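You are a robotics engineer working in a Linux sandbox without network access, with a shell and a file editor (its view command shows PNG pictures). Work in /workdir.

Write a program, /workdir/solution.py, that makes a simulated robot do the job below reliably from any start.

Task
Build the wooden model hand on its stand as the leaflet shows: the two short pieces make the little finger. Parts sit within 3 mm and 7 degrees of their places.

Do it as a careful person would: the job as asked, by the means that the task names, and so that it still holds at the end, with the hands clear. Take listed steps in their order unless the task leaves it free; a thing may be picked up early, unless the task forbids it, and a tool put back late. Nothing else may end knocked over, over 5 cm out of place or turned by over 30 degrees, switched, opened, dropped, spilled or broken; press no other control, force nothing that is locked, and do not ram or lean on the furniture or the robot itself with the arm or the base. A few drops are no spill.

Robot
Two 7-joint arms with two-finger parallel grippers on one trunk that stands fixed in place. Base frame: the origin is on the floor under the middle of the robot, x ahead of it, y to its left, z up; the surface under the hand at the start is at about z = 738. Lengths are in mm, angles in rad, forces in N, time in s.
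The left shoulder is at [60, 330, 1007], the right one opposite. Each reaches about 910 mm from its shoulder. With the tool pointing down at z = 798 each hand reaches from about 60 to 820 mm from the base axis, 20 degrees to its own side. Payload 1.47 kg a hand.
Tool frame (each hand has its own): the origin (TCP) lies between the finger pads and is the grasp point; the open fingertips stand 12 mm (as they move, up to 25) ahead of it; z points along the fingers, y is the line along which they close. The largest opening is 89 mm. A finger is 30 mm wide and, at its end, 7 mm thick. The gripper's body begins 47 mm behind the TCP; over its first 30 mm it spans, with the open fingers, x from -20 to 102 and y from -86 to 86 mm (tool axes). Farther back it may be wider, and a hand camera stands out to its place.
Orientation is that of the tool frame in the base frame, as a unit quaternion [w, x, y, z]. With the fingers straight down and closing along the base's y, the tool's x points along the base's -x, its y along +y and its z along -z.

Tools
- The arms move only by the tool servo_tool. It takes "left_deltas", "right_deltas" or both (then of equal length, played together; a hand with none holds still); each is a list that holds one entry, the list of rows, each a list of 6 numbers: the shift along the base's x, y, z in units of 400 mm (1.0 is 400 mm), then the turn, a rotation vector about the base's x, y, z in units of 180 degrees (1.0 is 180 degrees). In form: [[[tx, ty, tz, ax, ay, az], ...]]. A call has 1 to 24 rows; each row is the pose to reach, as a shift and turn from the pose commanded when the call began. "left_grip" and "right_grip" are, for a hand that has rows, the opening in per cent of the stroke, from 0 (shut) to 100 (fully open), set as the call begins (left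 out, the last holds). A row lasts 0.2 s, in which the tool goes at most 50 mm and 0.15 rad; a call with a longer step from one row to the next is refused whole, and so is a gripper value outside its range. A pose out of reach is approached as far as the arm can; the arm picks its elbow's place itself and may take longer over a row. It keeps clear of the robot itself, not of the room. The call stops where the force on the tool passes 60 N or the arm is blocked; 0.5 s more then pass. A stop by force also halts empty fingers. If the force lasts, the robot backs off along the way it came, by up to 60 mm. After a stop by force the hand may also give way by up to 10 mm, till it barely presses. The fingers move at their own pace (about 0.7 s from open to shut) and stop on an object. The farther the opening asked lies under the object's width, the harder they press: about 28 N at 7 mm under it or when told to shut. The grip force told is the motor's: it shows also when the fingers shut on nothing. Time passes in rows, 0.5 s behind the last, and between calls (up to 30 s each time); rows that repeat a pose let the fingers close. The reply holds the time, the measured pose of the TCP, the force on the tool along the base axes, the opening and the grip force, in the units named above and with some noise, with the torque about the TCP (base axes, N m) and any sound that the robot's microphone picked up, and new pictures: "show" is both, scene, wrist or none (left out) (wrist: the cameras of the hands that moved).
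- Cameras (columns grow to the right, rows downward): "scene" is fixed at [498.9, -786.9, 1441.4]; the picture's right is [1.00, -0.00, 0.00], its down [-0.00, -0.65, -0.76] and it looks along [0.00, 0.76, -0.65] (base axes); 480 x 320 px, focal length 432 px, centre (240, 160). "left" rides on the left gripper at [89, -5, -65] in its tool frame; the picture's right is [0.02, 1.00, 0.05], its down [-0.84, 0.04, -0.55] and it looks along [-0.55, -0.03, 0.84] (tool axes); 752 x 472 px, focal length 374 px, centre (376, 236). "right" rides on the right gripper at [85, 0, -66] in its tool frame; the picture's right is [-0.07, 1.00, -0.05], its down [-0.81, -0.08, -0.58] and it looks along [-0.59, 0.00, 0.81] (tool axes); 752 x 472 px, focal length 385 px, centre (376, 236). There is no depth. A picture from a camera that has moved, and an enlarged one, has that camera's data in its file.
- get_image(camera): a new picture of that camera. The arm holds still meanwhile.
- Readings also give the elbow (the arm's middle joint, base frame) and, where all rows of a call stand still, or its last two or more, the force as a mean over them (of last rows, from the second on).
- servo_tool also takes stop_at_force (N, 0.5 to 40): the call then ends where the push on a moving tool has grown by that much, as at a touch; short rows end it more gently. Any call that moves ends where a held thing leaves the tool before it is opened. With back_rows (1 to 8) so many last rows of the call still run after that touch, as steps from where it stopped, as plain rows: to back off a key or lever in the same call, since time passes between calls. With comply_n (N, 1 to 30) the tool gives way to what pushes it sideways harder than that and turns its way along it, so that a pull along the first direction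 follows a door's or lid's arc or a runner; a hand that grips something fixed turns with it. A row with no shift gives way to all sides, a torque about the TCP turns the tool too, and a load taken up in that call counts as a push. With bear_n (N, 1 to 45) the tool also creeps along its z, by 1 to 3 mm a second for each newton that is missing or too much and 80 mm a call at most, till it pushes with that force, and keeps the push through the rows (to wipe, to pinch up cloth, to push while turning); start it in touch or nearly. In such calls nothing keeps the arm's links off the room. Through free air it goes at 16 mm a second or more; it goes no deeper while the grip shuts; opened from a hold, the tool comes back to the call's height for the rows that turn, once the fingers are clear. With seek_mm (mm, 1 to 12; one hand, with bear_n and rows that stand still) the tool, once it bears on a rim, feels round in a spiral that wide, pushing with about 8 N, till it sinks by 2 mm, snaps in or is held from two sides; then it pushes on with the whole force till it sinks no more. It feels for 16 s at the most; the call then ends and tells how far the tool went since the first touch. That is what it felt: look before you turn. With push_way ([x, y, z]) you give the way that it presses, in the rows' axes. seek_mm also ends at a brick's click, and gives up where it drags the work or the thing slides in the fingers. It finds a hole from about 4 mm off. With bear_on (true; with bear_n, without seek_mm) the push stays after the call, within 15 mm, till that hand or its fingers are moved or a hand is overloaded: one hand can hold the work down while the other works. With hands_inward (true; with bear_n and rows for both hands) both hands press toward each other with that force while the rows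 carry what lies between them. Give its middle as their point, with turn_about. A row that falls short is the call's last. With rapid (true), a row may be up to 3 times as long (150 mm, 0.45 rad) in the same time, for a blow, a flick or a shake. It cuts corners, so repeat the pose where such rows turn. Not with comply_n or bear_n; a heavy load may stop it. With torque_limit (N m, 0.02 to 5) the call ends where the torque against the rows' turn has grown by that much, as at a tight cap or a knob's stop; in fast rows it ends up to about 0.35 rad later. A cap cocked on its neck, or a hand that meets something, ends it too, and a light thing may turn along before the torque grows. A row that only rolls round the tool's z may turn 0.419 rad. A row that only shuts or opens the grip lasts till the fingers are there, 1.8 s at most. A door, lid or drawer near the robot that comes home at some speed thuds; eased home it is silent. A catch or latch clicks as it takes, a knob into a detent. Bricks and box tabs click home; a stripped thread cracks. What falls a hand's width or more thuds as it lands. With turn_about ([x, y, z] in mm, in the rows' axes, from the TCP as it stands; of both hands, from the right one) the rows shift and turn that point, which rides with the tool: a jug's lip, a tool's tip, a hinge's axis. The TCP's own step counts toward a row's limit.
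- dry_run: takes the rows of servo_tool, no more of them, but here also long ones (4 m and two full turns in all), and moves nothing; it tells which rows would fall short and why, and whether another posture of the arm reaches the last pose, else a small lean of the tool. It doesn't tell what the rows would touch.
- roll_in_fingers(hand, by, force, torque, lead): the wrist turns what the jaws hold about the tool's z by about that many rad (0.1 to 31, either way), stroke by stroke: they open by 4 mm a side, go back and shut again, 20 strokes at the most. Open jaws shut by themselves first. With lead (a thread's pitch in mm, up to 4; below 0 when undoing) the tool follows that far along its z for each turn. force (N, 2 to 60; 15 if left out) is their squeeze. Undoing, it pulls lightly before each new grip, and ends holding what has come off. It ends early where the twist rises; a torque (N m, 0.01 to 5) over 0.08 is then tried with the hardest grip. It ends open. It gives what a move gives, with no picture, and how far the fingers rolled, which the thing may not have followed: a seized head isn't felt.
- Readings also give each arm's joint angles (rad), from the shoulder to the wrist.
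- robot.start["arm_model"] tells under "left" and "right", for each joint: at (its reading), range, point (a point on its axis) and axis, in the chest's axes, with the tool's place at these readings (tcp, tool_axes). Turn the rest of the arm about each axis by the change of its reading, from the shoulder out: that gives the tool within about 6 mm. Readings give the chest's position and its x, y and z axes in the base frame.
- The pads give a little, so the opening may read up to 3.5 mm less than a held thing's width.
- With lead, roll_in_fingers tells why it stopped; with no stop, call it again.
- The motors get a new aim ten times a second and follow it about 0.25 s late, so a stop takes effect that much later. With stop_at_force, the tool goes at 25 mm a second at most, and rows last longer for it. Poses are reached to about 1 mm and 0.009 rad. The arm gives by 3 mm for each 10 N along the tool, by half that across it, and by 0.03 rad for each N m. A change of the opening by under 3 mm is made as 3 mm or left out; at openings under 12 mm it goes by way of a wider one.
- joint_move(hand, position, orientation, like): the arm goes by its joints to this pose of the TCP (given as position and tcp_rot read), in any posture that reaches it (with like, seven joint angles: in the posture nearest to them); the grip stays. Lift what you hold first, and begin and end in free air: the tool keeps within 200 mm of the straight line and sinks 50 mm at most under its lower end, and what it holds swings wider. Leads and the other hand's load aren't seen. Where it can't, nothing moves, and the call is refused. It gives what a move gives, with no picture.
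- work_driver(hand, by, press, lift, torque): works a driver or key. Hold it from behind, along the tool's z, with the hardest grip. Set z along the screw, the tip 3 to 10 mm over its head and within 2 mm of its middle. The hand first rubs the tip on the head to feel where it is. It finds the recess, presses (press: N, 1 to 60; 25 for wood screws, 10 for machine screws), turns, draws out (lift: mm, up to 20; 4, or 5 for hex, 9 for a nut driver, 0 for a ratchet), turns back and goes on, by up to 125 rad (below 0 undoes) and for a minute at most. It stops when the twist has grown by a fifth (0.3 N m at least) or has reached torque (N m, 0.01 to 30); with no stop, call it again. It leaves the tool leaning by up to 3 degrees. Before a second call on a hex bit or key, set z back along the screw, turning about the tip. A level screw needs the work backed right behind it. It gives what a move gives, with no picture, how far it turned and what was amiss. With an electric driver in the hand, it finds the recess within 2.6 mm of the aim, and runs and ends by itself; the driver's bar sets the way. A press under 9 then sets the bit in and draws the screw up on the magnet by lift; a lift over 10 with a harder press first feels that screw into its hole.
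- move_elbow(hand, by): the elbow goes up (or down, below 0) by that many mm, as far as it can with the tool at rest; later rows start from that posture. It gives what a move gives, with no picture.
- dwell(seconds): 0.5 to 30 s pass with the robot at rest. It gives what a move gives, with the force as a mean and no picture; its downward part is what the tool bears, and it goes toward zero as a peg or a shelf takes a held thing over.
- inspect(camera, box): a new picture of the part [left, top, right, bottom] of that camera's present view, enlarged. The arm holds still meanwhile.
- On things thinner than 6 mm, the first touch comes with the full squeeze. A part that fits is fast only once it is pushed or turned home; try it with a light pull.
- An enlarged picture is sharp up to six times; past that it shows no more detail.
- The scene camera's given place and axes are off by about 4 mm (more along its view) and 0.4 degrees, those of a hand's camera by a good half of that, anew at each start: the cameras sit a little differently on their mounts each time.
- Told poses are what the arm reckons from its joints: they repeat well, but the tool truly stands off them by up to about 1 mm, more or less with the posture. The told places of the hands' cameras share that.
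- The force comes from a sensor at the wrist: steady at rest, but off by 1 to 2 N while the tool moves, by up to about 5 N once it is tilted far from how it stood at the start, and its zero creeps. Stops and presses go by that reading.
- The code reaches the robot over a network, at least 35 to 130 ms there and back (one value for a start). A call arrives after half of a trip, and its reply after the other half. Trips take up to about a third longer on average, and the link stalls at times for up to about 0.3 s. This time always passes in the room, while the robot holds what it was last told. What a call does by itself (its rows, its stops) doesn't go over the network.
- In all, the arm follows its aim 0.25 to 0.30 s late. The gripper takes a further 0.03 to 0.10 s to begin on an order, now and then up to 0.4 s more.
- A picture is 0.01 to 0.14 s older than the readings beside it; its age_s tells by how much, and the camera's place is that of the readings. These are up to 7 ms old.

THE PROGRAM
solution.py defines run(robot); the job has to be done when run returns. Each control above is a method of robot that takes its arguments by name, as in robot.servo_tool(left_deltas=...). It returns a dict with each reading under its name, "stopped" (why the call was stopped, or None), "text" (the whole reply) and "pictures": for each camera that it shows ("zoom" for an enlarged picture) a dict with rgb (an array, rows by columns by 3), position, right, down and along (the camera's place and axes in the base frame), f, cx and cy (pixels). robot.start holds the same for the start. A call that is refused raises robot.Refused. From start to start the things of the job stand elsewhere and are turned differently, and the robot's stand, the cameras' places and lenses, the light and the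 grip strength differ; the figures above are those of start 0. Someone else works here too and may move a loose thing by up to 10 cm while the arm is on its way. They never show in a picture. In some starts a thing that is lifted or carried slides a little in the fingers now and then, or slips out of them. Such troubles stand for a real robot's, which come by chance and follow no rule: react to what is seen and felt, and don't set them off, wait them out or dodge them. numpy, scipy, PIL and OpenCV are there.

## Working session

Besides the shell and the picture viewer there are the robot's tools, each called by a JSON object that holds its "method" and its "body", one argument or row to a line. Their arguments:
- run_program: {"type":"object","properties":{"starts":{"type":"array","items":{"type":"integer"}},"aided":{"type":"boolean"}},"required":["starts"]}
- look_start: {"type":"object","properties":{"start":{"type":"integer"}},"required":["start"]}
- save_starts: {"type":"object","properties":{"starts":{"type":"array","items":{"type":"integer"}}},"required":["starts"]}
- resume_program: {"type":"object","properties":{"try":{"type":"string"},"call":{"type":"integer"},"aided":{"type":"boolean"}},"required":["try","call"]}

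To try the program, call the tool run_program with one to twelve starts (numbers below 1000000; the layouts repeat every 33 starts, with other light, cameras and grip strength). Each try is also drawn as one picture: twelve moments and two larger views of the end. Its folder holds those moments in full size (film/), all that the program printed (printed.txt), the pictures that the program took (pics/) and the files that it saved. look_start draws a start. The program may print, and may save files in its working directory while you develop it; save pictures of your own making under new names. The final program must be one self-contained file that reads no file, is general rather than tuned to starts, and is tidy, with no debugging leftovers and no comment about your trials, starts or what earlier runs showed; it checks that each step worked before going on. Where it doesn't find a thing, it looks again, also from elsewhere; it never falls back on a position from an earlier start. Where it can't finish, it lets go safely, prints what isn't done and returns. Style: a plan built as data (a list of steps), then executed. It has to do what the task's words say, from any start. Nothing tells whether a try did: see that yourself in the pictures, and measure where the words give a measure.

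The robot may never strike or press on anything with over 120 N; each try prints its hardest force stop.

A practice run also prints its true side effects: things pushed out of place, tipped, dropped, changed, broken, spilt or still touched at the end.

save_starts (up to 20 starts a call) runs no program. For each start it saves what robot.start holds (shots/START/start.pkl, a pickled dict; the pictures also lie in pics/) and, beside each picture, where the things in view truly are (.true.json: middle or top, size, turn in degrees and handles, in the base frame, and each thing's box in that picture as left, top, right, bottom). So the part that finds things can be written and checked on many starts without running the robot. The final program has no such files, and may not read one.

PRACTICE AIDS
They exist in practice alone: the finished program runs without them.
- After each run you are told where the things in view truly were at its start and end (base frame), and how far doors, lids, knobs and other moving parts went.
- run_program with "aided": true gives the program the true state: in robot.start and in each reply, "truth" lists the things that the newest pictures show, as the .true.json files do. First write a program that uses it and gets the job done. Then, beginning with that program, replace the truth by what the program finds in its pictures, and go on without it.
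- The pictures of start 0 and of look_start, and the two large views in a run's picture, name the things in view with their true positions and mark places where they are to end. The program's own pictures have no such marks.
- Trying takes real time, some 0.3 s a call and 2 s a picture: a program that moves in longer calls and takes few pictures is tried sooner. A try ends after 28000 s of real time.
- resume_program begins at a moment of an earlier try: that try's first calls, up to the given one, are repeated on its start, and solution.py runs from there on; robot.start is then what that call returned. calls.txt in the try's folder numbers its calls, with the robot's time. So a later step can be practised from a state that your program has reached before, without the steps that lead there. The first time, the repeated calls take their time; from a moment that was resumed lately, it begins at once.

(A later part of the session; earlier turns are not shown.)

```bash
cd /workdir && cat src/h_*.py
```

```text
# ---------------------------------------------------------------- building

ACTIONS_PER_STEP = 30
ELBOW_ROOM = 150.0


def aligned(part, seat, keyed):
    """The part's pose on the seat that needs the least turning."""
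    if keyed:
        return seat if part.pose[:3, 0] @ seat[:3, 0] > 0 else seat @ turn(np.pi * Z)
    axis, upright = part.pose[:3, 2], seat[:3, 2]
    return nudged(part.pose, seat[:3, 3] - part.pose[:3, 3], unit(np.cross(axis, upright)) * angle(axis, upright))


def misfit(pose, goal, up):
    """How far a pose lies beside the goal, above it and turned from it."""
    move, rotvec = between(goal, pose)
    return np.linalg.norm(np.cross(move, up)), move @ up, np.linalg.norm(rotvec)


def far_apart(pose, planned, leeway=1.0):
    move, rotvec = between(pose, planned)
    return np.linalg.norm(move) > 5 * leeway or np.linalg.norm(rotvec) > 0.12 * leeway


class Builder(Bench):
    """Carries out the steps of the plan."""

    def undone(self):
        names = [step.name for step in (PLAN[0], *self.hand.built)] if self.hand else []
        return [step for step in PLAN if step.name not in names]

    def loaded_arm(self):
        return next((arm for arm in self.arms.values() if arm.held), None)

    def on_table(self, part):
        return part.pose[2, 3] < self.table + 40

    def execute(self):
        """Works on the first step that is not done; after a setback, it takes stock anew."""
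        actions, stale = Counter(), True
        while self.undone():
            step, arm = self.undone()[0], self.loaded_arm()
            actions[step.name] += 1
            if actions[step.name] == 1:
                for each in self.arms.values():
                    each.shunned.clear()
            if actions[step.name] > ACTIONS_PER_STEP:
                return
            try:
                if stale:
                    self.take_stock(step)
                    stale = False
                elif arm:
                    self.deliver(arm, step)
                else:
                    move = self.choose(step)
                    (self.pick if move.grip.width else self.push)(move)
                if not self.undone():
                    self.review()
            except Setback as setback:
                print(f"{step.name}: {setback}")
                stale = True

    def take_stock(self, step):
        """Finds out where everything is, and what of the hand is built."""
        survey = self.find_stand()
        self.loose = [part for part in self.loose if self.on_table(part) and part not in self.mistakes]
        if self.hand and step.kind in PIECES:
            self.review()
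            piece = self.locate(Part(step.kind, self.hand.seat(step, self.scale)))
            if piece.support > SURE:
                self.note(piece, step)
            self.park()
        wanted = [other.kind for other in self.undone()]
        if self.loaded_arm():
            wanted.remove(self.loaded_arm().held.kind)
        self.find_loose(survey, wanted)

    def access(self, part, options, least, clouds=(), grips=None):
        rooms = {arm: self.room(arm, part, clouds=clouds) for arm in self.arms.values()}
        return Access(rooms, part, grips or grips_on(part.kind, self.scale), options, least)

    def source(self, part, *clouds):
        return self.access(part, places(part.kind, part.pose), 1.5, clouds)

    def shut_in(self, pose):
        """The loose pieces that a hand built in this pose would keep the fingers from."""
        for part in self.loose:
            if part.kind in PIECES and distance(pose, part.pose) < ELBOW_ROOM:
                last = max(index for index, step in enumerate(PLAN) if step.kind == part.kind)
                hand = padded(Part("palm", pose, PLAN[1:last]).points(SKIN, self.scale), 3)
                if not self.source(part, hand).possible():
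                    yield part

    def goal(self, part, step):
        """Where the step's part may be put. The hand's camera sees most from the free side."""
        seat = self.base.seat(step, self.scale)
        if self.hand:
            options = places(step.kind, seat, 0.0 if step.kind == "thumb" else 0.4)
        else:
            options = [Place(0.5 + 0.5 * pose[:2, 0] @ unit(pose[:2, 3]) + 5 * len(list(self.shut_in(pose))), pose, Z)
                       for pose in (seat, seat @ turn(np.pi * Z))]
        return self.access(part, options, 0.8)

    def table_places(self, part, poses):
        """The free places on the table at which the part has room in one of these poses."""
        room = self.room(self.arms["left"], part)
        for spot, pose in itertools.product(self.spots, poses):
            if room.gap(shift(spot + 12 * Z) @ pose, [(self.scale * BOX[part.kind], 0)]) > 8:
                yield self.access(part, places(part.kind, shift(spot) @ pose), 2.0)

    def rests(self, part, goal):
        """Places on the table from which the part can go on to the goal, or else out of the way."""
        standing = None
        for rest in self.table_places(part, spins(1 if part.kind in PIECES else 6)):
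            if rest.move_to(goal) if goal else distance(rest.options[0].pose, self.stand.pose) > ELBOW_ROOM:
                standing = standing or rest
                yield rest
        if standing and not part.upright:
            lying = self.table_places(part, lying_poses(part.kind, self.scale, 6))
            yield from (rest for rest in lying if rest.move_to(standing) or goal and rest.move_to(goal))

    def pushes(self, part):
        """Moves that push a lying part over the mat to where it can be gripped, even if it turns."""
        room, box = self.room(self.arms["left"], part), [(self.scale * BOX[part.kind], 0)]
        for length, spin in itertools.product((50, 90, 130), spins(12)):
            way = length * spin[:3, 0]
            ends = [nudged(part.pose, way, yaw * Z, part.middle(self.scale)) for yaw in (0, np.pi / 2)]
            path = (nudged(part.pose, share * way + 3 * Z) for share in np.linspace(0.1, 1, 10))
            if (cells_at(self.inland, ends[0][None, :2, 3]) and all(room.gap(pose, box) > -3 for pose in path)
                    and all(self.access(part, places(part.kind, end), 1.5).possible() for end in ends)):
                access = self.access(part, [Place(0, part.pose, way / LIFT)], 2.0,
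                                     grips=pushers(part, unit(way), self.scale))
                yield access.move_to(access)

    def onward(self, parts, step):
        """The best move for one of these parts: to the step's seat, else to a handier place; or None."""
        goal = self.goal(parts[0], step)
        sources = list(filter(Access.possible, map(self.source, parts)))
        moves = list(filter(None, (source.move_to(goal) for source in sources)))
        detours = (source.move_to(rest) for source in sources for rest in self.rests(source.part, goal))
        return min(moves, key=lambda move: move.cost) if moves else first(detours)

    def choose(self, step):
        """Plans the step's next move; a piece that is in the way is set aside first."""
        parts = [part for part in self.loose if part.kind == step.kind]
        if not parts:
            raise Setback(f"no {step.kind} is in sight")
        awkward = [part for part in parts if not (part.upright and self.on_table(part))]
        groups = (awkward, [part for part in parts if part not in awkward])
        move = first(self.onward(group, step) for group in groups if group)
        if move:
            in_the_way = () if self.hand else self.shut_in(move.give.place.pose)
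        else:
            in_the_way = [other for other in self.loose if any(0 < distance(other.pose, part.pose) < 80 for part in parts)]
        move = first(source.move_to(rest) for source in map(self.source, in_the_way)
                     for rest in self.rests(source.part, None)) or move
        move = move or first(push for part in parts if not part.upright for push in self.pushes(part))
        if not move:
            raise Setback(f"no grip on the {step.kind} is in reach")
        return move

    def identify(self, arm, part):
        """Measures a loose part from close by, and makes sure that it is of its kind."""
        views = self.close_ups(*part.sphere(self.scale), arm)
        around = [other for other in self.parts() if other is not part]
        fit([part], views, freedom(part), (8, 6, 4, 2.5, 1.5, 1), around)
        rivals = [Part(kind, part.pose) for kind in PIECES if part.kind in PIECES]
        if not part.upright:
            rivals = [Part(rival.kind, part.pose @ shift(self.scale * HEIGHT[part.kind] / 2 * Z) @ turn(flip * X)
                           @ shift(-self.scale * HEIGHT[rival.kind] / 2 * Z)) for rival in rivals for flip in (0, np.pi)]
        for rival in rivals:
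            fit([rival], views, freedom(rival), (4, 2, 1, 1), around)
        best = max([part, *rivals], key=lambda rival: rival.support)
        if best.support < SEEN or best.kind != part.kind:
            self.mistakes.append(part)
            raise Setback(f"what was taken for the {part.kind} does not look like it from close by")
        part.pose = best.pose

    def pick(self, move):
        """Takes the part and lifts it, unless it turns out to lie elsewhere than planned."""
        _, part, arm, grip, take, _ = move
        part.pose = take.place.pose
        arm.set_opening(grip.width + SPARE)
        self.visit(arm, take.empty)
        self.check_unmoved()
        self.identify(arm, part)
        if far_apart(part.pose, take.place.pose):
            return
        hover = arm.pose
        try:
            arm.slide(part.pose @ grip.tool @ shift((10 - BACK_OFF) * Z))
            if arm.slide(part.pose @ grip.tool, 5, force=8):
                raise Setback(f"the hand met something on its way to the {part.kind}")
            views = self.close_up(arm.name, *part.sphere(self.scale))
            seen = part.copy()
            fit([seen], views, freedom(part), around=[other for other in self.parts() if other is not part])
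            if seen.missing:
                raise Setback(f"the {part.kind} is not between the fingers")
            aside = carry(inverse(arm.pose), (seen if seen.support > SEEN else part).middle(self.scale))[1]
            if abs(aside) > 0.7 and part.kind in PIECES:
                arm.slide(arm.pose @ shift(np.clip(aside, -4, 4) * Y))
            arm.set_opening(0)
            if not -4.5 < arm.opening - grip.width < 2:
                arm.set_opening(grip.width + SPARE)
                raise Setback(f"the fingers did not close on the {part.kind}")
        except Setback:
            arm.slide(hover)
            raise
        self.loose.remove(part)
        arm.hold(seen if seen.support > SURE else part, grip.width)
        arm.servo([(height * take.place.up, np.zeros(3)) for height in (2, 5, 9, 14, 22, 35, 50, 65, LIFT)])

    def push(self, move):
        """Pushes the part into the open; where it ends up has to be seen."""
        arm, tool = move.arm, move.take.tool
        arm.set_opening(0)
        self.visit(arm, move.take.empty)
        self.check_unmoved()
        hover = arm.pose
        if not arm.slide(tool, 5, force=6):
            arm.slide(nudged(tool, LIFT * move.take.place.up), 3, force=6)
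            arm.slide(tool)
        arm.slide(hover)
        raise Setback(f"the {move.part.kind} had to be pushed into the open")

    def deliver(self, arm, step):
        """Puts the held part on its seat, or else on the table."""
        room = self.room(arm)
        goal = self.goal(arm.held, step) if arm.held.kind == step.kind else None
        for access in filter(None, itertools.chain([goal], self.rests(arm.held, goal))):
            reach = room.best_reach(arm, arm.grip, access.options, 0.1)
            if reach:
                self.put(arm, reach, step if access is goal else None)
                return
        self.let_go(arm)
        raise Setback("another grip is needed")

    def measure(self, arm, parts, point, radius):
        """Copies of the held part and its base, fitted to close-ups; the part may have slid."""
        views = self.close_ups(point, radius, arm)
        around = [part for part in self.parts() if part not in parts]

        def fitted(spread, slid=0, swung=0):
            tries = [part.copy() for part in parts]
            tries[0].pose = nudged(tries[0].pose, -slid * Z, swung * arm.pose[:3, 1], carry(arm.pose, 12 * Z))
            fit(tries, views, [spread, MOUNTED][:len(parts)], (7, 5, 3.5, 2.5, 1.5, 1, 1), around)
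            return tries

        steady = fitted(STEADY)
        if steady[0].support > SURE + 0.08:
            return steady
        slid = max((fitted(SLID, *start) for start in itertools.product((0, 8, 16), (0, 0.3, -0.3))),
                   key=lambda tries: tries[0].evidence)
        better = slid[0].support > max(steady[0].support + 0.06, 0.55) and slid[0].evidence > steady[0].evidence
        return slid if better else steady

    def sight(self, arm, reach, step, closely=False):
        """Measures the held part against what it goes onto; returns the pose that it is to reach."""
        held, base = arm.held, self.base
        parts = [held, base] if step else [held]
        low, high = reach.place.pose[:3, 3], held.middle(self.scale)
        point, radius = (low + high) / 2, 30 + np.linalg.norm(high - low) / 2
        found = self.measure(arm, parts, point, radius)
        unsure = min(part.support for part in found) < SURE or far_apart(found[0].pose, held.pose, 0.3)
        if (closely or unsure and found[-1].support > 0.2) and self.watch(self.other(arm), low + 20 * Z, reach[3:]):
            found = self.measure(arm, parts, point, radius)
        if step and found[1].support < SEEN:
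            raise Setback(f"the {base.kind} is no longer where it was")
        if found[0].missing:
            return None
        for part, fitted in zip(parts, found):
            part.pose = fitted.pose
        arm.hold(held, arm.grip.width)
        return aligned(held, base.seat(step, self.scale) if step else reach.place.pose, held.kind not in PIECES)

    def put(self, arm, reach, step):
        """Sets the held part on the step's seat or on the table, unless the reach has to be planned anew."""
        held = arm.held
        self.visit(arm, reach.loaded)
        goal = self.sight(arm, reach, step)
        if goal is not None:
            if far_apart(goal @ arm.grip.tool, reach.tool):
                return
            goal = self.set_down(arm, reach, step, goal)
        if goal is None:
            self.let_go(arm)
            raise Setback(f"the {held.kind} does not go onto its place in this grip")
        arm.held = None
        arm.set_opening(arm.grip.width + SPARE)
        arm.servo([(-back * arm.pose[:3, 2], np.zeros(3)) for back in (3, 8, 16, 28, 42, 60, BACK_OFF)])
        if step:
            part = self.locate(Part(held.kind, goal), arm)
            if part.support < SEEN:
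                raise Setback(f"the {held.kind} is not on its seat")
            self.note(part, step)
        else:
            self.loose.append(Part(held.kind, goal))

    def set_down(self, arm, reach, step, goal):
        """Lines the held part up just over its pin and presses it home; returns where it is then, or None."""
        up, stuck, home = reach.place.up, False, False
        pin = self.scale * (0 if not step else PEG_LENGTH if self.hand else TENON_LENGTH)
        hover = nudged(goal, (LIFT - 8) * up) @ arm.grip.tool
        try:
            arm.slide(hover)
            for count in range(6):
                if arm.slide(nudged(goal, (pin + 4) * up) @ arm.grip.tool, 5, force=7) and not stuck:
                    arm.slide(nudged(arm.pose, 10 * up), 5)
                goal = self.sight(arm, reach, step, stuck)
                if goal is None or far_apart(goal @ arm.grip.tool, reach.tool, 2):
                    break
                aside, above, turned = misfit(arm.held.pose, goal, up)
                if aside < 1.0 + 0.3 * count and turned < 0.03 + 0.01 * count and above < pin + 9:
                    home, stuck = self.press_home(arm, goal, up, pin), True
                    if home:
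                        return goal
            return None
        finally:
            if not home:
                arm.slide(nudged(arm.pose, misfit(hover, arm.pose, up)[1] * up), 10)

    def press_home(self, arm, goal, up, pin):
        """Lowers the held part onto its pin, and feels for the hole if it stops on top; tells if it is home."""
        def gap():
            return misfit(arm.held.pose, goal, up)[1]

        def lower(height, force):
            aside = goal[:3, 3] + gap() * up - arm.held.pose[:3, 3]
            depths = np.linspace(0.5, gap() - height, int(np.clip((gap() - height) / 1.8, 0, 20)) + 3)
            arm.servo([(aside - depth * up, np.zeros(3)) for depth in depths], stop_at_force=force)

        lower(pin + 1, 4)
        lower(-2, 9 if pin else 3)
        if pin and gap() > pin - 4:
            arm.servo([(np.zeros(3), np.zeros(3))] * 2, bear_n=8, seek_mm=3, push_way=(-up).tolist())
        if 1.5 < gap() < pin - 3:
            arm.slide(nudged(arm.pose, -(gap() + 6) * up), 2, force=12)
        return gap() < (2.5 if pin else 6)

    def locate(self, part, arm=None):
        """A copy of a part that should be on the stand or the hand, fitted to close-ups."""
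        base = self.base

        def fitted():
            found = [part.copy(), base.copy()]
            views = self.close_ups(part.pose[:3, 3], 20 + HEIGHT[part.kind], arm)
            fit(found, views, [RELEASED, MOUNTED], (4, 2.5, 1.5, 1, 1), set(self.parts()) - {base})
            return found

        found = fitted()
        unsure = found[0].support < SURE or far_apart(found[0].pose, part.pose, 0.5)
        if arm and unsure and self.watch(self.other(arm), part.middle(self.scale), [arm.joints]):
            found = fitted()
        if found[1].support > SEEN:
            base.pose = found[1].pose
        return found[0]

    def note(self, part, step):
        """Counts a part as built if it sits on the step's seat, and else as loose."""
        move, rotvec = between(part.pose, aligned(part, self.base.seat(step, self.scale), False))
        if np.linalg.norm(move) > 3 or np.linalg.norm(rotvec) > np.radians(7):
            self.loose.append(part)
        elif self.hand:
            self.hand.built.append(step)
        else:
            self.hand = part

    def let_go(self, arm):
        """Lowers the held part onto a free spot till it touches, and opens the fingers."""
        lowest = arm.held.points(SKIN, self.scale)[:, 2].min()
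        self.visited(arm, (nudged(arm.pose, spot + 70 * Z - [*arm.pose[:2, 3], lowest], yaw * Z)
                           for spot in self.spots for yaw in (0, 0.8, -0.8)))
        arm.slide(nudged(arm.pose, (self.table - arm.pose[2, 3]) * Z), 5, force=4)
        arm.held = None
        arm.set_opening(arm.grip.width + SPARE)
        arm.slide(arm.pose @ shift(-40 * Z), 10)
        arm.slide(nudged(arm.pose, LIFT * Z))

    def review(self):
        """With the hands clear, strikes from the built pieces those whose places show empty."""
        self.park()
        point = carry(self.hand.pose, 100 * Z)
        for arm in sorted(self.arms.values(), key=lambda arm: -arm.side * point[1]):
            if not arm.held and self.watch(arm, point):
                views = self.close_up(arm.name, point, 95)
                self.hand.built = [step for step in self.hand.built
                                   if not self.gone(Part(step.kind, self.hand.seat(step, self.scale)), views)]
                return

    def leave(self):
        """Lets go of anything still held, and takes the hands away."""
        try:
            if self.loaded_arm():
                self.let_go(self.loaded_arm())
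            self.park()
        except Setback as setback:
            print(setback)


def run(robot):
    builder = Builder(robot)
    builder.execute()
    builder.leave()
    undone = [step.name for step in builder.undone()]
    print("Not done: " + ", ".join(undone) if undone else "The hand is built.")
```

```bash
cd /workdir && cat src/f_*.py src/g_*.py
```

```text
# ------------------------------------------------ grips, reaches and routes

HAND_MARGINS = np.array([0, 0, 0, 0, 2, 2, 2, 2, 6, 6, 8, 8, 10, 10, 10])
ARM_RADIUS = 70.0
AMPLE = 16.0
SPARE = 11.0
BACK_OFF = 80.0
LIFT = 80.0
LEVERS = np.array([600, 600, 450, 450, 280, 280, 110])

# A reach is the tool's pose at a place and three postures: those from which the loaded
# hand and the empty hand get there, and that at the place itself.
Place = namedtuple("Place", "cost pose up")
Reach = namedtuple("Reach", "cost place tool loaded empty there")
Move = namedtuple("Move", "cost part arm grip take give")


def padded(points, radius):
    return np.c_[points, np.full(len(points), radius)]


class Room:
    """What an arm has to keep clear of: the table, and points with a radius each."""

    def __init__(self, table, clouds):
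        cloud = np.float32(np.vstack(clouds))
        self.table, self.points, self.radii = table, cloud[:, :3].T.copy(), cloud[:, 3].copy()
        self.coarse = cloud[np.unique(np.int64(cloud[:, :3] // 12) @ [1, 1000, 1000000], return_index=True)[1]].T

    def gap(self, pose, groups):
        """The least distance, up to AMPLE, from groups of boxes with margins that ride on a pose."""
        lowest = min(np.min((boxes * pose[2, :3]).min(1).sum(1) - margins) for boxes, margins in groups)
        least = min(AMPLE, pose[2, 3] + lowest - self.table)
        if least < 0:
            return least
        local = np.float32(pose[:3, :3].T) @ (self.points - np.float32(pose[:3, 3:]))
        for boxes, margins in groups:
            low, high = np.float32(boxes).transpose(1, 0, 2)[..., None]
            outside = np.maximum(low.min(0) - local, local - high.max(0)).max(0)
            near = outside < self.radii + AMPLE + np.max(margins)
            over = np.maximum(low - local[:, near], local[:, near] - high)
            gaps = np.linalg.norm(np.maximum(over, 0), axis=1) + np.minimum(over.max(1), 0)
            least = min(least, np.min((gaps - self.radii[near]).min(1, initial=np.inf) - margins))
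        return least

    def hand_gap(self, tool, opening):
        boxes = hand_boxes(opening)
        return self.gap(tool, [(boxes[:4], HAND_MARGINS[:4]), (boxes[4:], HAND_MARGINS[4:])])

    def arm_gap(self, arm, joints):
        bones = np.float32(arm.skeleton(joints)[3:])
        gaps = np.linalg.norm(self.coarse[:3] - bones[..., None], axis=1) - self.coarse[3]
        return gaps.min(initial=bones[:, 2].min() - self.table) - ARM_RADIUS

    def postures(self, arm, tools):
        """The postures for those of the poses that are in reach and in free air."""
        for tool in tools:
            joints = arm.posture(tool) if self.hand_gap(tool, 40) >= AMPLE else None
            if joints is not None and self.arm_gap(arm, joints) >= AMPLE:
                yield joints

    def reach(self, arm, grip, place, least):
        """How the arm gets to a part at this place and away again with at least this gap, or None."""
        tool = place.pose @ grip.tool
        backed = [tool @ shift(-d * Z) for d in np.linspace(0, BACK_OFF, 4)]
        lifted = [nudged(tool, d * place.up) for d in np.linspace(0, LIFT, 4)]
        gap = AMPLE
        for poses, opening in ((backed, grip.width + SPARE), (lifted, grip.width - 1.2)):
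            for pose in poses:
                gap = min(gap, self.hand_gap(pose, opening))
                if gap < least:
                    return None
        postures = []
        for pose in (lifted[-1], backed[-1], tool):
            postures.append(arm.posture(pose))
            if postures[-1] is None or self.arm_gap(arm, postures[-1]) < 5:
                return None
        if np.ptp(postures, axis=0)[:6].max() > 0.8:
            return None
        return Reach(place.cost + arm.strain(tool) + max(0, 3 / gap - 0.4), place, tool, *postures)

    def best_reach(self, arm, grip, options, least, bound=np.inf):
        """The cheapest reach to one of the places that costs less than the bound, or None."""
        best, costs = None, rough_costs(arm, grip, options)
        for index in np.argsort(costs):
            if costs[index] >= bound:
                break
            reach = self.reach(arm, grip, options[index], max(least, 3 / (bound - costs[index] + 0.4)))
            if reach:
                best, bound = reach, reach.cost - 0.1
        return best

    def clearance(self, arm, joints, load):
        """The least gap of arm, hand and load, which is a box in the frame of the held part."""
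        tool = arm.frames(joints)[0]
        gap = min(self.hand_gap(tool, arm.opening), self.arm_gap(arm, joints))
        return min(gap, self.gap(tool @ inverse(arm.grip.tool), [(load, 0)])) if arm.held else gap

    def route(self, arm, goal, load, least):
        """Postures that lead to the goal by joint moves with at least this gap, or None."""
        start = arm.joints
        ends = [(end, self.clearance(arm, end, load)) for end in (start, goal)]
        stops = [start, goal]

        def clear(joints):
            needed = min(there - 1.5 + 0.08 * np.linalg.norm((joints - end) * LEVERS) for end, there in ends)
            return self.clearance(arm, joints, load) >= min(needed, least)

        @functools.lru_cache
        def free(a, b):
            way = np.linspace(stops[a], stops[b], int(np.linalg.norm((stops[b] - stops[a]) * LEVERS) / 20) + 3)
            tcp = np.array([arm.frames(joints)[0][:3, 3] for joints in np.linspace(way[0], way[-1], 7)])
            bulge = np.linalg.norm(tcp - np.linspace(tcp[0], tcp[-1], 7), axis=1).max()
            sunk = tcp[[0, -1], 2].min() - tcp[:, 2].min()
            return bulge < 170 and sunk < 35 and all(map(clear, np.random.default_rng(0).permutation(way)))

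        if free(0, 1):
            return [goal]
        stops += filter(clear, (arm.withdrawn(joints, self.table + height, pull) for joints in np.linspace(start, goal, 4)
                                for height in (120, 200, 290, 400) for pull in (0, 110, 220)))
        stops += filter(clear, arm.trail)
        spaced = np.array(stops) * LEVERS
        lengths = np.linalg.norm(spaced[:, None] - spaced, axis=2) + 150
        while True:
            path, before = [1], dijkstra(lengths, indices=0, return_predecessors=True)[1]
            if before[1] < 0:
                return None
            while path[0]:
                path.insert(0, before[path[0]])
            blocked = next((leg for leg in zip(path, path[1:]) if not free(*leg)), None)
            if not blocked:
                return [stops[index] for index in path[1:]]
            lengths[blocked] = lengths[blocked[::-1]] = np.inf


def pinches(width, low, high):
    """Grips on an upright stem that touch it between two heights."""
    tip = finger_reach(width)
    pad = lattice([-15, 0, -38], [15, 0, 0], 1) + tip * Z
    usual = itertools.product(np.radians([-20, 0, 20, 40, 60, 75, 90]), (4.5, 8, 11.5, 15, 18.5, 22))
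    awkward = itertools.product(np.radians([-110, -90, -75, -60, -40, 110, 120]), (4.5,))
    for pitch, overhang in (*usual, *awkward):
        tool = turn(-pitch * Y) @ turn(np.pi * X)
        across, _, heights = carry(tool, pad).T
        contact = across.max() - overhang if pitch > -0.5 else across.min() + overhang
        line = np.abs(across - contact) < 0.6
        tool = shift([-contact, 0, low - heights[line].min()]) @ tool
        length = min(np.ptp(heights[line]), high - low)
        x, _, z = carry(inverse(tool), (low + length / 2) * Z)
        inset = min(15 - abs(x), tip - z + 4)
        if length > 5:
            weakness = (max(0, 20 - length) / 9) ** 2 + (max(0, 13 - inset) / 7) ** 2
            yield Grip(0.5 * pitch ** 2 + weakness, tool, width)


def end_grips(length):
    """Grips that take a lying piece by its ends."""
    for tilt, offset, spin in itertools.product((0, 0.4, -0.4, 0.8, -0.8), (0, 11, -11), spins(2)):
        tool = (shift(length / 2 * Z) @ turn((tilt - np.pi / 2) * Z) @ turn(np.pi / 2 * X) @ spin
                @ shift([offset, 0, 4 - finger_reach(length)]))
        yield Grip(6 + tilt ** 2 + abs(offset) / 10, tool, length)


@functools.lru_cache
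def grips_on(kind, scale):
    if kind in PIECES:
        top = HEIGHT[kind] - (PEG_LENGTH if "joint" in kind else 2) - 1
        grips = [grip for share in (0.38, 0.27, 0.58)
                 for grip in pinches(*scale * np.array([2 * RADIUS[kind], share * HEIGHT[kind], top]))]
        return [*grips, *end_grips(scale * HEIGHT[kind])]
    grips = [Grip(cost, spin @ tool, width) for cost, tool, width in pinches(*scale * np.array([32, 37, 60]))
             for spin in spins(2)]
    for finger, dislike in (("middle", 3), ("thumb", 11)):
        foot = shift((scale - 1) * SEATS[finger][:3, 3]) @ SEATS[finger]
        grips += [Grip(cost + dislike, foot @ spin @ tool, width)
                  for cost, tool, width in pinches(*scale * np.array([5.8, 2.5, 10.2])) for spin in spins(12)]
    itself = Room(-np.inf, [padded(scale * SKIN[kind], 0)])
    return [grip for grip in grips if itself.hand_gap(grip.tool, grip.width + SPARE) > 1.2]


def pushers(part, way, scale):
    """Ways to set the shut fingertips just behind a lying part, as grips of no width."""
    skin = part.points(SKIN, scale)
    fingers = lattice([-15, -6, -15], [15, 6, 0], 3) + finger_reach(0) * Z
    for lean, side, roll in itertools.product((0.15, 0.55, 0.95), spins(8), spins(4)):
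        tool = turn(heading(way) * Z) @ side @ turn((np.pi - lean) * Y) @ roll
        tips = carry(tool, fingers)
        tips = tips[tips[:, 2] < tips[:, 2].min() + 11]
        offset = skin.mean(0) - tips.mean(0)
        offset += (np.min(skin @ way) - np.max((tips + offset) @ way) - 6) * way
        offset[2] = skin[:, 2].min() + 5 - tips[:, 2].min()
        yield Grip(lean, inverse(part.pose) @ shift(offset) @ tool, 0)


def places(kind, pose, preference=0.0):
    """The poses that a part cannot be told apart in; the pose itself is preferred by so much."""
    axis = pose[:3, 2]
    if kind in PIECES and abs(axis[2]) < 0.7:
        return [Place(abs(lean), pose @ turn(heading(pose[2]) * Z) @ spin, unit(Z + lean * axis))
                for spin in spins(2) for lean in (0, 0.5, -0.5)]
    return [Place(preference * (1 - spin[0, 0]), pose @ spin, axis if axis[2] > 0.7 else Z)
            for spin in spins(24 if kind in PIECES else 1)]


def rough_costs(arm, grip, options):
    return arm.strain(np.array([place.pose for place in options]) @ grip.tool) + [place.cost for place in options]


class Access:
    """How each hand, with each grip, gets to a part at one of some places; worked out as needed."""

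    def __init__(self, rooms, part, grips, options, least):
        self.rooms, self.part, self.options, self.least = rooms, part, options, least
        self.holds = list(itertools.product(rooms, grips))
        self.costs = np.array([grip.cost / 2 + rough_costs(arm, grip, options).min() + 0.25 for arm, grip in self.holds])
        self.reaches = {}

    def work_out(self, index):
        arm, grip = self.holds[index]
        reach = self.reaches[index] = self.rooms[arm].best_reach(arm, grip, self.options, self.least)
        self.costs[index] = grip.cost / 2 + reach.cost if reach else np.inf

    def move_to(self, goal):
        """About the cheapest way for one hand to bring the part from here to the goal, or None."""
        while True:
            costs = self.costs + goal.costs
            index = costs.argmin()
            if np.isinf(costs[index]):
                return None
            if index in self.reaches and index in goal.reaches:
                return Move(costs[index], self.part, *self.holds[index], self.reaches[index], goal.reaches[index])
            (goal if index in self.reaches else self).work_out(index)

    def possible(self):
        return bool(self.move_to(self))
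# ----------------------------------------------- looking and moving about

EYE_HEIGHT = 1200.0
MAST = padded(np.linspace([-30, 0, 700], [-30, 0, 1700], 25), 60)

# Where the cameras go to look over the table and what they aim at, from its middle.
TOUR = [((-270, 260), (-190, 200)), ((-130, 200), (-30, 110)), ((110, 170), (120, 90)), ((150, 0), (150, 0)),
        ((-150, 0), (-40, 0)), ((-290, 60), (-240, 50)), ((-270, -150), (-190, -110)),
        ((-130, -200), (-20, -110)), ((130, -200), (130, -110))]
TOUR_SHIFTS = [(0, 0), (40, -90), (-40, 90), (70, 30), (-60, -50)]


class Bench:
    """Both arms, the cameras, and what is known of the things on the table."""

    def __init__(self, robot):
        self.link = Link(robot)
        self.arms = {name: Arm(self.link, name) for name in ("left", "right")}
        self.lenses = robot.start["pictures"]
        self.optics = Optics()
        for camera, picture in self.lenses.items():
            self.optics.balance(camera, picture["rgb"])
        backdrop = Survey(3 * list(itertools.starmap(self.view, self.lenses.items())), TABLE_GUESS).backdrop()
        self.fixtures = np.vstack([MAST, backdrop[backdrop[:, 2] > TABLE_GUESS + 150]])
        self.table = EYE_HEIGHT - 160
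        self.clutter = np.zeros((0, 4))
        self.stand = self.hand = self.inland = None
        self.loose, self.spots, self.mistakes, self.alarms = [], [], [], []
        self.shifts = itertools.cycle(TOUR_SHIFTS)
        eye, along = camera_pose(self.lenses["scene"])[:3, [3, 2]].T
        self.middle = (eye + along * (860 - eye[2]) / along[2])[:2] + [40, 0]
        self.parks = {}
        self.cameras = list(self.arms)

    @property
    def scale(self):
        return self.optics.scale

    @property
    def base(self):
        """What the next part goes onto."""
        return self.hand or self.stand

    def other(self, arm):
        return next(other for other in self.arms.values() if other is not arm)

    def parts(self):
        return [part for part in (self.stand, self.hand, *self.loose) if part]

    def view(self, camera, picture, point=None):
        """The picture as a view, in which the arms hide what they stand in front of."""
        view = View(picture, camera, self.optics)
        depth = np.inf if point is None else view.project(point)[1]
        for arm in self.arms.values():
            for hull, margin in arm.hulls():
                if view.project(hull)[1].min() - margin < depth + 10:
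                    view.paint(view.hidden, hull, margin)
            if arm.held and point is None:
                view.hidden |= view.cover(arm.held.solids(self.scale), 4)
        return view

    def picture(self, camera):
        picture = self.link.call("get_image", camera=camera)["pictures"][camera]
        self.optics.balance(camera, picture["rgb"])
        return self.view(camera, picture)

    def close_up(self, camera, point, radius):
        """An enlarged view of what lies around a point, in a list that is empty if it is out of sight."""
        lens, arm = self.lenses[camera], self.arms.get(camera)
        local = carry(inverse(arm.pose @ arm.mount if arm else camera_pose(lens)), point)
        size = np.array(lens["rgb"].shape[1::-1])
        pixel = [lens["cx"], lens["cy"]] + lens["f"] * local[:2] / local[2]
        if local[2] < 40 or np.any(pixel < 0) or np.any(pixel > size):
            return []
        half = size / 2 * np.clip(2 * radius * lens["f"] / local[2] / size[1], 1 / 6, 0.95)
        pixel = np.clip(pixel, half, size - half)
        box = [round(v) for v in (*pixel - half, *pixel + half)]
        return [self.view(camera, self.link.call("inspect", camera=camera, box=box)["pictures"]["zoom"], point)]

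    def close_ups(self, point, radius, arm=None):
        """Enlarged views from all cameras; places count as the camera of this arm sees them."""
        views = [view for camera in self.cameras for view in self.close_up(camera, point, radius)]
        for view in views:
            view.doubt = 0.2 if arm and view.camera == arm.name else 1.5
        return views

    def room(self, arm, without=None, others=None, clouds=()):
        """What the arm must keep clear of; the other arm counts as parked, or in these postures."""
        other = self.other(arm)
        clouds = [self.clutter, self.fixtures, padded(other.shoulder + np.outer(range(0, 300, 50), -Z), 80), *clouds]
        clouds += [padded(part.points(SKIN, self.scale), 0) for part in self.parts() if part is not without]
        for joints in others or [self.parks.get(other, other.joints)]:
            hand = carry(other.frames(joints)[0], [[0, 0, 20], [0, 0, -50], [0, 0, -130], [85, 0, -90]])
            clouds += [padded(other.skeleton(joints), 80), padded(hand, 80)]
        return Room(self.table, clouds)

    def travel(self, arm, joints):
        """Brings the arm to a posture on a free way; a posture that it cannot get to is shunned for a while."""
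        move, rotvec = between(arm.pose, arm.frames(joints)[0])
        if np.linalg.norm(move) < 3 and np.linalg.norm(rotvec) < 0.03:
            return
        room = self.room(arm, others=[self.other(arm).joints])
        route = first(room.route(arm, joints, arm.held and self.scale * BOX[arm.held.kind], least) for least in (15, 6))
        arm.shunned.append(joints)
        if not route:
            raise Setback(f"the {arm.name} arm has no free way")
        for posture in route:
            arm.swing(posture)
        arm.shunned.pop()

    def retire(self, arm):
        """Parks the arm; if the other one bars its way, that one is parked first."""
        try:
            self.travel(arm, self.parks[arm])
        except Setback:
            for each in (self.other(arm), arm):
                self.travel(each, self.parks[each])

    def visit(self, arm, joints):
        """Travels with one arm while the other one watches from its parking place."""
        self.retire(self.other(arm))
        self.travel(arm, joints)

    def visited(self, arm, tools):
        """Visits one of these poses, if it can; tells if the arm got there."""
        for joints in itertools.islice(self.room(arm).postures(arm, tools), 2):
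            with contextlib.suppress(Setback):
                self.visit(arm, joints)
                return True
        return False

    def park(self):
        for arm in self.parks:
            self.retire(arm)

    def aim_parks(self, target):
        """Parks the hands at the sides, looking at the target, clear of it and of the scene camera's view."""
        beam = padded(np.linspace(self.lenses["scene"]["position"], target + 60 * Z, 40), 70)
        above = padded(np.linspace(target, target + 500 * Z, 11), 170)
        for arm in self.arms.values():
            tools = [tool for x, y in ((430, 470), (340, 470), (400, 380), (580, 440), (360, 300))
                     for tool in arm.lookouts(np.array([x, 30 + y * arm.side, EYE_HEIGHT]), target)]
            options = (joints for clouds in ([above, beam], [above], [])
                       for joints in self.room(arm, clouds=clouds).postures(arm, tools))
            self.parks[arm] = next(options, self.parks.get(arm, arm.joints))

    def watch(self, arm, point, others=None):
        """Sends an idle arm to look at a point from across the palm; tells if it got there."""
        x, y = self.base.pose[:3, :2].T
        y = y * np.sign(y @ (arm.shoulder - point))
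        tools = (arm.aimed(point + length * unit(side * y + skew * x + rise * Z), point, roll)
                 for skew in (0, 0.5, -0.5, 1, -1) for side in (1, -1) for rise in (0.5, 0.9)
                 for length in (280, 360) for roll in (0, 1.2, -1.2, 2.4, -2.4))
        for joints in itertools.islice(self.room(arm, others=others).postures(arm, tools), 3):
            with contextlib.suppress(Setback):
                self.travel(arm, joints)
                return True
        return False

    def tour(self):
        """Whole pictures of the table from many sides; each tour goes by other places."""
        middle = np.clip(self.middle, [520, -200], [620, 330])
        if not self.stand:
            for arm in self.arms.values():
                arm.slide(nudged(arm.pose, max(0, EYE_HEIGHT - 95 - arm.pose[2, 3]) * Z), 40)
                arm.set_opening(14)
            self.aim_parks(np.r_[middle, TABLE_GUESS])
        middle = middle + next(self.shifts)
        self.park()
        views = [self.picture(name) for name in self.arms]
        for eye, target in sorted(TOUR, key=lambda stop: middle[1] + stop[0][1] <= 0):
            arm = self.arms["left" if middle[1] + eye[1] > 0 else "right"]
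            if self.visited(arm, arm.lookouts(np.r_[middle + eye, EYE_HEIGHT], np.r_[middle + target, TABLE_GUESS])):
                views.append(self.picture(arm.name))
        return views

    def near_views(self, arm, point):
        """Views of a place from close by, with the hand turned three ways."""
        outward = turn(heading(point - arm.shoulder) * Z)
        views = []
        for yaw, pitches in ((1.3, (0, 0.4, 0.8)), (0, (1.2, 1.4)), (-1.3, (0, 0.4, 0.8))):
            if self.visited(arm, (shift(point) @ outward @ turn(-pitch * Y) @ turn(yaw * Z) @ turn(np.pi * X)
                                  @ shift(-carry(arm.mount, length * (Z - 0.12 * Y)))
                                  for length in (230, 300, 400) for pitch in pitches)):
                views += self.close_up(arm.name, point, 70)
        return views

    def examine(self, point):
        """Near views of a place, by the nearest free hand."""
        arm = min(self.arms.values(), key=lambda arm: (bool(arm.held), np.linalg.norm(point - arm.shoulder)))
        return self.near_views(arm, point) + self.close_up(self.other(arm).name, point, 70)

    def calibrate(self, views):
        """Measures the table's height, the kit's size and the cameras' seats on the stand."""
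        stand = Survey(views, table_height(views, TABLE_GUESS)).likeliest_stand()
        spread, unknown = [20, 20, 6, 1e-4, 1e-4, 0.5], ("scale", "left", "right")
        fit([stand], views, spread, (7, 6, 5, 4, 3, 3, 2, 2), calibrate=unknown)
        self.table = stand.pose[2, 3]
        self.clutter = Survey(views, self.table).clutter()
        middle = stand.middle(self.scale)
        self.aim_parks(middle)
        views = views + [view for arm in self.arms.values() for view in self.near_views(arm, middle)]
        fit([stand], views, spread, (5, 4, 3, 2, 2, 1.5, 1.5), calibrate=unknown)
        if stand.support < 0.45 or abs(self.scale - 1) > 0.15:
            self.optics.reset()
            raise Setback("the stand could not be measured")
        self.stand = stand

    def calibrate_scene(self):
        """Takes the fixed camera into use if its true direction can be found from the parts."""
        views = self.close_up("scene", self.stand.middle(self.scale), 130)
        parts = [part.copy() for part in self.parts()[:2]]
        for tilt in sorted(lattice([-2, -2], [2, 2], 1) * 0.008, key=np.linalg.norm) if views else ():
            self.optics.trim["scene"] = np.r_[0, 0, 0, tilt, 0]
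            fit(parts, views, FIXED, (12, 9, 7, 5, 3, 2, 1.5), calibrate=["scene"])
            if max(part.support for part in parts) > 0.55:
                self.cameras.append("scene")
                return
        self.optics.trim["scene"] = np.zeros(6)

    def find_tenon(self):
        """Turns the stand's pose to where its tenon fits the close-ups best."""
        views = self.close_ups(carry(self.stand.pose, 45 * Z), 45)
        tries = [Part("stand", self.stand.pose @ spin) for spin in spins(16)[:8]]
        for part in tries:
            fit([part], views, UPRIGHT, (3, 2, 1.5, 1), self.loose)
        self.stand = max(tries, key=lambda part: part.support)

    def find_stand(self):
        """Looks over the table and finds the stand and what is built on it; returns the survey."""
        views = self.tour()
        if not self.stand:
            self.calibrate(views)
        survey = Survey(views, self.table)
        self.stand = survey.confirmed(survey.likeliest_stand())
        self.hand = survey.find_hand(self.stand, self.base.built)
        if self.hand:
            self.stand.pose = self.hand.pose @ shift(-self.scale * SEATS["wrist"][:3, 3])
            survey.accept(self.hand)
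        survey.accept(self.stand)
        self.aim_parks(self.stand.middle(self.scale))
        self.park()
        return survey

    def find_loose(self, survey, wanted):
        """Finds the wanted parts on the table, and all else that is in the way."""
        former, self.loose = self.loose, []
        if "palm" in wanted:
            self.loose.append(survey.find_palm())
            survey.accept(self.loose[0])
        self.clutter = survey.clutter()
        pieces = [kind for kind in wanted if kind in PIECES]
        self.loose += survey.find_pieces(pieces, self.examine, former, self.mistakes)
        self.clutter, self.spots, self.inland = survey.clutter(), survey.free_spots(), survey.inland
        self.park()
        if "scene" not in self.cameras:
            self.calibrate_scene()
        if not self.hand:
            self.find_tenon()

    def gone(self, part, views):
        """Whether these views show no wood at the part's place, and close-ups no outline of it."""
        shares = []
        for view in views:
            pixels = view.project(part.points(INSIDE, self.scale))[0]
            seen = view.read(view.hidden, pixels, 1) == 0
            if seen.mean() > 0.6:
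                shares.append(np.mean((view.read(view.warmth, pixels[seen]) > 0.04)
                                      | (view.read(view.light, pixels[seen]) > 240)))
        if max(shares, default=1) > 0.4:
            return False
        part = part.copy()
        fit([part], self.close_ups(*part.sphere(self.scale)), STEADY, (2.5, 1.5, 1))
        return part.support < SEEN

    def check_unmoved(self):
        """Makes sure that the parts are still in their places; a place that was checked in a survey since is left out."""
        views = [self.picture(name) for name in self.arms]
        for part in self.parts():
            if all(distance(part.pose, pose) > 4 for pose in self.alarms) and self.gone(part, views):
                self.alarms.append(part.pose)
                raise Setback(f"the {part.kind} is no longer where it was")
```

```bash
cd /workdir && cat dev/fault.py dev/trace.py; head -c 3000 dev/sim.py
```

```text
# ---- dev only: lets parts fall on purpose, to practise the recovery
_rng, _plan, _put = [None], {}, Builder.put
def _faulty(self, arm, reach, step):
    if _rng[0] is None:
        r = _rng[0] = np.random.default_rng(int(abs(self.link.robot.start['left_position'][1]) * 10))
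        for k in FAULTS(r): _plan[PLAN[k].name] = r.choice(KINDS)
        _p('FAULTS', _plan)
    how = _plan.pop(step.name, None) if step else None
    if how == 'letgo':
        self.visit(arm, reach.loaded); self.let_go(arm); raise Setback('test let go')
    if how:
        if how == 'late': self.visit(arm, reach.loaded); arm.slide(nudged(arm.pose, np.r_[_rng[0].normal(0, 10, 2), 15]))
        if how == 'early': arm.slide(nudged(arm.pose, 30 * Z, _rng[0].normal(0, .2, 3)))
        _p('DROP', how, arm.pose[:3, 3]); arm.set_opening(arm.grip.width + 6); arm.set_opening(0)
    return _put(self, arm, reach, step)
Builder.put = _faulty
FAULTS = lambda r: [0, *r.choice(range(1, 10), 2, replace=False)]
KINDS = ['late', 'early', 'early', 'late', 'letgo']
ACTIONS_PER_STEP = 12


# ---- dev tracing (not part of the final program)
import pickle as _pk, time as _tm, traceback as _tb
np.set_printoptions(precision=2, suppress=True, linewidth=200)
_run, _fit, _B, _REC, _TRUE, _N = run, fit, [], [], {}, [0]
def _wrap(cls, name, after=None, before=None):
    f = getattr(cls, name)
    def g(self, *a, **k):
        if before: before(self, *a, **k)
        r = f(self, *a, **k)
        if after: after(self, r, *a, **k)
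        return r
    setattr(cls, name, g)
def _p(*a): print(f"[{_N[0]} t{_B[0].link.readings['time']:.0f} c{_tm.process_time():.0f}]", *a, flush=True)
def _called(self, r, control, **k):
    _N[0] += 1
    if r.get('stopped'): _p('  STOP', control, k.get('stop_at_force'), r['stopped'])
    if k.get('seek_mm'): _p('  SEEK', [l for l in r['text'].split('\n') if ':' not in l[:25]])
    for l in r['text'].split('\n'):
        if 'sound' in l or 'heard' in l: _p('  SOUND', l)
_wrap(Link, 'call', _called)
_call = Link.call
def _call2(self, control, **k):
    try: return _call(self, control, **k)
    except Setback as e:
        _p('  REFUSED', e, *([k['hand'], self.readings[k['hand'] + '_position'], self.readings[k['hand'] + '_joint angles'], np.array(k['position']), np.array(k['like'])] if control == 'joint_move' else [])); raise
Link.call = _call2
_wrap(Bench, '__init__', lambda s, r, *a: _B.append(s))
def _viewed(s, v, camera, picture, point=None):
    v.n = _N[0]; v.gain = s.optics.gains[camera].copy()
_wrap(Bench, 'view', _viewed)
def _pack(v): return dict(camera=v.camera, n=v.n, told=v.told, f=v.f, middle=v.middle, jpg=cv2.imencode('.png' if _N[0] < 0 else '.jpg', v.rgb, [1, 98, 7, 0x111111])[1], hidden=cv2.imencode('.png', v.hidden)[1], gain=v.gain, doubt=v.doubt)
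_SEENV = {}
def fit(parts, views, spread=UPRIGHT, reaches=(6, 4, 2.5, 1.5, 1), around=(), calibrate=()):
    import sys
    if not views: return _p('  NO VIEWS')
    who = sys._getframe(1).f_code.co_name
    if who == 'fitted': who = 'sight' if reaches[0] == 7 else 'sits'
    pp = lambda ps: [(p.kind, p.pose.copy(), [s.name for s in p.built], p.support) for p in ps]
    before = pp(parts); op = views[0].optics; o0 = (op.scale, {k: v.copy() for k, v in op.trim.items()})
    _fit(parts, views, spread, reaches, around, calibrate)
    for v in views:
        if v.n not in _SEENV: _SEENV[v.n] = _pack(v)
    if who == 'match' and reaches[0] == 7: return
    _REC.append(dict(n=_N[0], who=who, before=before, after=pp(parts), around=pp([p for p in around if p not in parts]), views=[v.n for v in views], slack=[v.slack for v in views], spread=spread, reaches=reaches, calibrate=calibrate, optics=o0))
    if who == 'match': return parts[0].support > .45 and _p('  near', ''.join(v.camera[0] for v in views), parts[0].kind, parts[0].middle(op.scale).round(), parts[0].upright, '%.2f' % parts[0].support)
    if who == 'find_tenon' or who == 'identify' and reaches[0] < 8 and parts[0].support < .6: return
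    if who == 'sight' and spread[0] is not STEADY: who = 'slid'
    if who == 'slid' and parts[0].support < .55: return
    _p(' ', who, ''.join(v.camera[0] for v in views), *[f"{p.kind} {p.support:.2f} e{p.evidence:.0f} d{between(b[1], p.pose)[0].round(1)} r{np.degrees(between(b[1], p.pose)[1]).round(1)}" for p, b in zip(parts, before)], *([round(op.scale, 3), op.trim['scene'] * [1, 1, 1, 1e3, 1e3, 1e3]] if calibrate == ['scene'] else []))
def _state(s):
    pp = lambda p: p and (p.kind, p.pose.copy(), [t.name for t in p.built], p.support)
    return dict(n=_N[0], who='state', readings={k: v for k, v in s.link.readings.items() if k != 'pictures'}, table=s.table, clutter=np.float32(s.clutter), fixtures=s.fixtures, spots=s.spots, stand=pp(s.stand), hand=pp(s.hand), loose=[pp(p) for p in s.loose],
                parks={a.name: j for a, j in s.parks.items()}, optics=(s.scale, {k: v.copy() for k, v in s.optics.trim.items()}), held={a.name: (pp(a.held), tuple(a.grip)) for a in s.arms.values() if a.held})
_wrap(Bench, 'tour', lambda s, r: _REC.append(dict(n=_N[0], who='tour', views=[v.n for v in r])) or [_SEENV.setdefault(v.n, _pack(v)) for v in r])
_wrap(Bench, 'watch', lambda s, r, arm, *a: _p('  watch', arm.name, r, arm.pose[:3, 3].round()))
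_wrap(Bench, 'find_loose', lambda s, r, sv, w: _p('SURVEY table %.1f' % s.table, *[f"\n     {p.kind} {p.middle(s.scale).round()} up {p.pose[2,2]:.1f} yaw {np.degrees(heading(p.pose[:, 0])):.0f} m{p.merit:.2f} s{p.support:.2f}" for p in s.parts()]))
def _gr(t): return f"tcp{t[:3,3].round(1)} z{t[:3,2].round(2)}"
_wrap(Builder, 'choose', lambda s, m, step: _p('CHOOSE', step.name, m.arm.name, m.part.pose[:3, 3].round(), f"cost {m.grip.cost:.1f}+{m.take.cost:.1f}+{m.give.cost:.1f}", _gr(m.grip.tool), 'to', m.give.tool[:3, 3].round()), lambda s, step: _REC.append(_state(s)))
_wrap(Builder, 'deliver', None, lambda s, arm, step: _REC.append(_state(s)))
_wrap(Builder, 'put', None, lambda s, arm, reach, step=None: _p(' PUT', step and step.name, f"open {arm.opening - arm.grip.width:.1f} cost {reach.cost:.1f}", _gr(reach.tool), 'x', reach.tool[:3, 0].round(1)))
_wrap(Builder, 'press_home', lambda s, r, arm, goal, up, pin: _p('  home', np.array(misfit(arm.held.pose, goal, up)), s.link.readings[arm.name + '_ft_force']), lambda s, arm, goal, up, pin: _p('  above', np.array(misfit(arm.held.pose, goal, up)), s.link.readings[arm.name + '_ft_force']))
def run(robot):
    try:
        _run(robot)
    except Exception:
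        print('CRASH', _tb.format_exc())
    _p('END')
    start = {**robot.start, 'pictures': {n: {**p, 'rgb': np.zeros(p['rgb'].shape[:2] + (0,))} for n, p in robot.start['pictures'].items()}}
    _pk.dump((start, _REC, _SEENV), open('rec.pkl', 'wb'))
    print('\n' * 3000)
# kinematic dry run of the plan on stored worlds: sim.py [-v] L...
import os; os.environ['OMP_NUM_THREADS']=os.environ['OPENBLAS_NUM_THREADS']='1'
exec(open('/workdir/dev/lib.py').read()); cv2.setNumThreads(1)
class Fake:
    class Refused(Exception): pass
    def __init__(s,b): s.b=b; s.r=dict(b.link.readings,stopped=None); s.start=b.link.robot.start; s.n=0; s.width=0; s.lim=1
    def set(s,a,j):
        T=a.frames(j)[0]; x,y,z,w=Rotation.from_matrix(T[:3,:3]).as_quat()
        s.r={**s.r,a.name+'_position':T[:3,3],a.name+'_tcp_rot':[w,x,y,z],a.name+'_joint angles':j}; return s.r
    def joint_move(s,hand,position,orientation,like): s.n+=1; return s.set(s.b.arms[hand],np.array(like))
    def servo_tool(s,**k):
        for a in s.b.arms.values():
            if a.name+'_deltas' in k:
                row=np.array(k[a.name+'_deltas'][0][-1]); goal=nudged(a.frames(a.joints)[0],row[:3]*400,row[3:]*np.pi); j=a.joints
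                for _ in range(12):
                    J,e=a.slope(j,goal); d=J.T@np.linalg.solve(J@J.T+1e-4*np.eye(6),e); j=j+d*min(1,.1/max(abs(d).max(),1e-9))
                s.set(a,j)
            if a.name+'_grip' in k: s.r={**s.r,a.name+'_opening':k[a.name+'_grip']*STROKE/100 or s.width-1}
        return s.r
def dry(b,verbose=False,steps=None):
    f=b.link.robot=Fake(b); log=[]; b.close_up=lambda *a:[]; b.check_unmoved=lambda *a:None; b.identify=lambda *a:None; b.review=lambda:None
    def loc(p,*a): p.support=1; return p
    b.locate=loc; cnt=[0]
    def look(w):
        cnt[0]+=1
        if cnt[0]>1: raise KeyError('survey')
    b.take_stock=look
    b.sight=lambda arm,reach,step,c=0:aligned(arm.held,(b.hand or b.stand).seat(step,b.scale) if step else reach.place.pose,arm.held.kind=='palm')
    b.press_home=lambda arm,goal,*a:not arm.slide(goal@arm.grip.tool)
    pick,put=b.pick,b.put
    def pk(m):
        f.width=m.grip.width; log.append(f"{m.arm.name[0]}{np.degrees(np.arccos(-m.grip.tool[2,2])):.0f}{'p' if m.grip.width<8 else ''}{'_' if m.part.pose[2,2]<.7 else ''}/{m.cost:.1f}"); pick(m)
        if verbose: print(m.part.kind,m.arm.name,m.take.tool[:3,3],m.take.tool[:3,2],'grip',m.grip.tool[:3,3],m.grip.tool[:3,2],np.array([m.grip.cost,m.take.cost,m.give.cost]),m.give.tool[:3,2],round(time.process_time()-t0,1))
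    def pt(arm,reach,step=None):
        if not step: log[-1]+='>REST' if reach.place.pose[2,2]>.7 else '>LAY'
        return put(arm,reach,step)
    def ps(m):
        log.append(f"PUSH{m.arm.name[0]}{(m.take.place.up[:2]*LIFT).round()}")
        try: push(m)
        except Setback as e:
            if 'pushed' not in str(e): raise
        m.part.pose=nudged(m.part.pose,m.take.place.up*LIFT)
    push=b.push; b.push=ps; b.inland=np.ones(GRID_SIZE,bool) if b.inland is None else b.inland
    b.pick,b.put=pk,pt; t0=time.process_time()
    if not b.parks:
        b.aim_parks(b.stand.middle(b.scale))
        for a,j in b.parks.items(): b.link.readings=f.set(a,j); a.set_opening(14)
    try: b.execute(); ok=not b.undone(); b.
```

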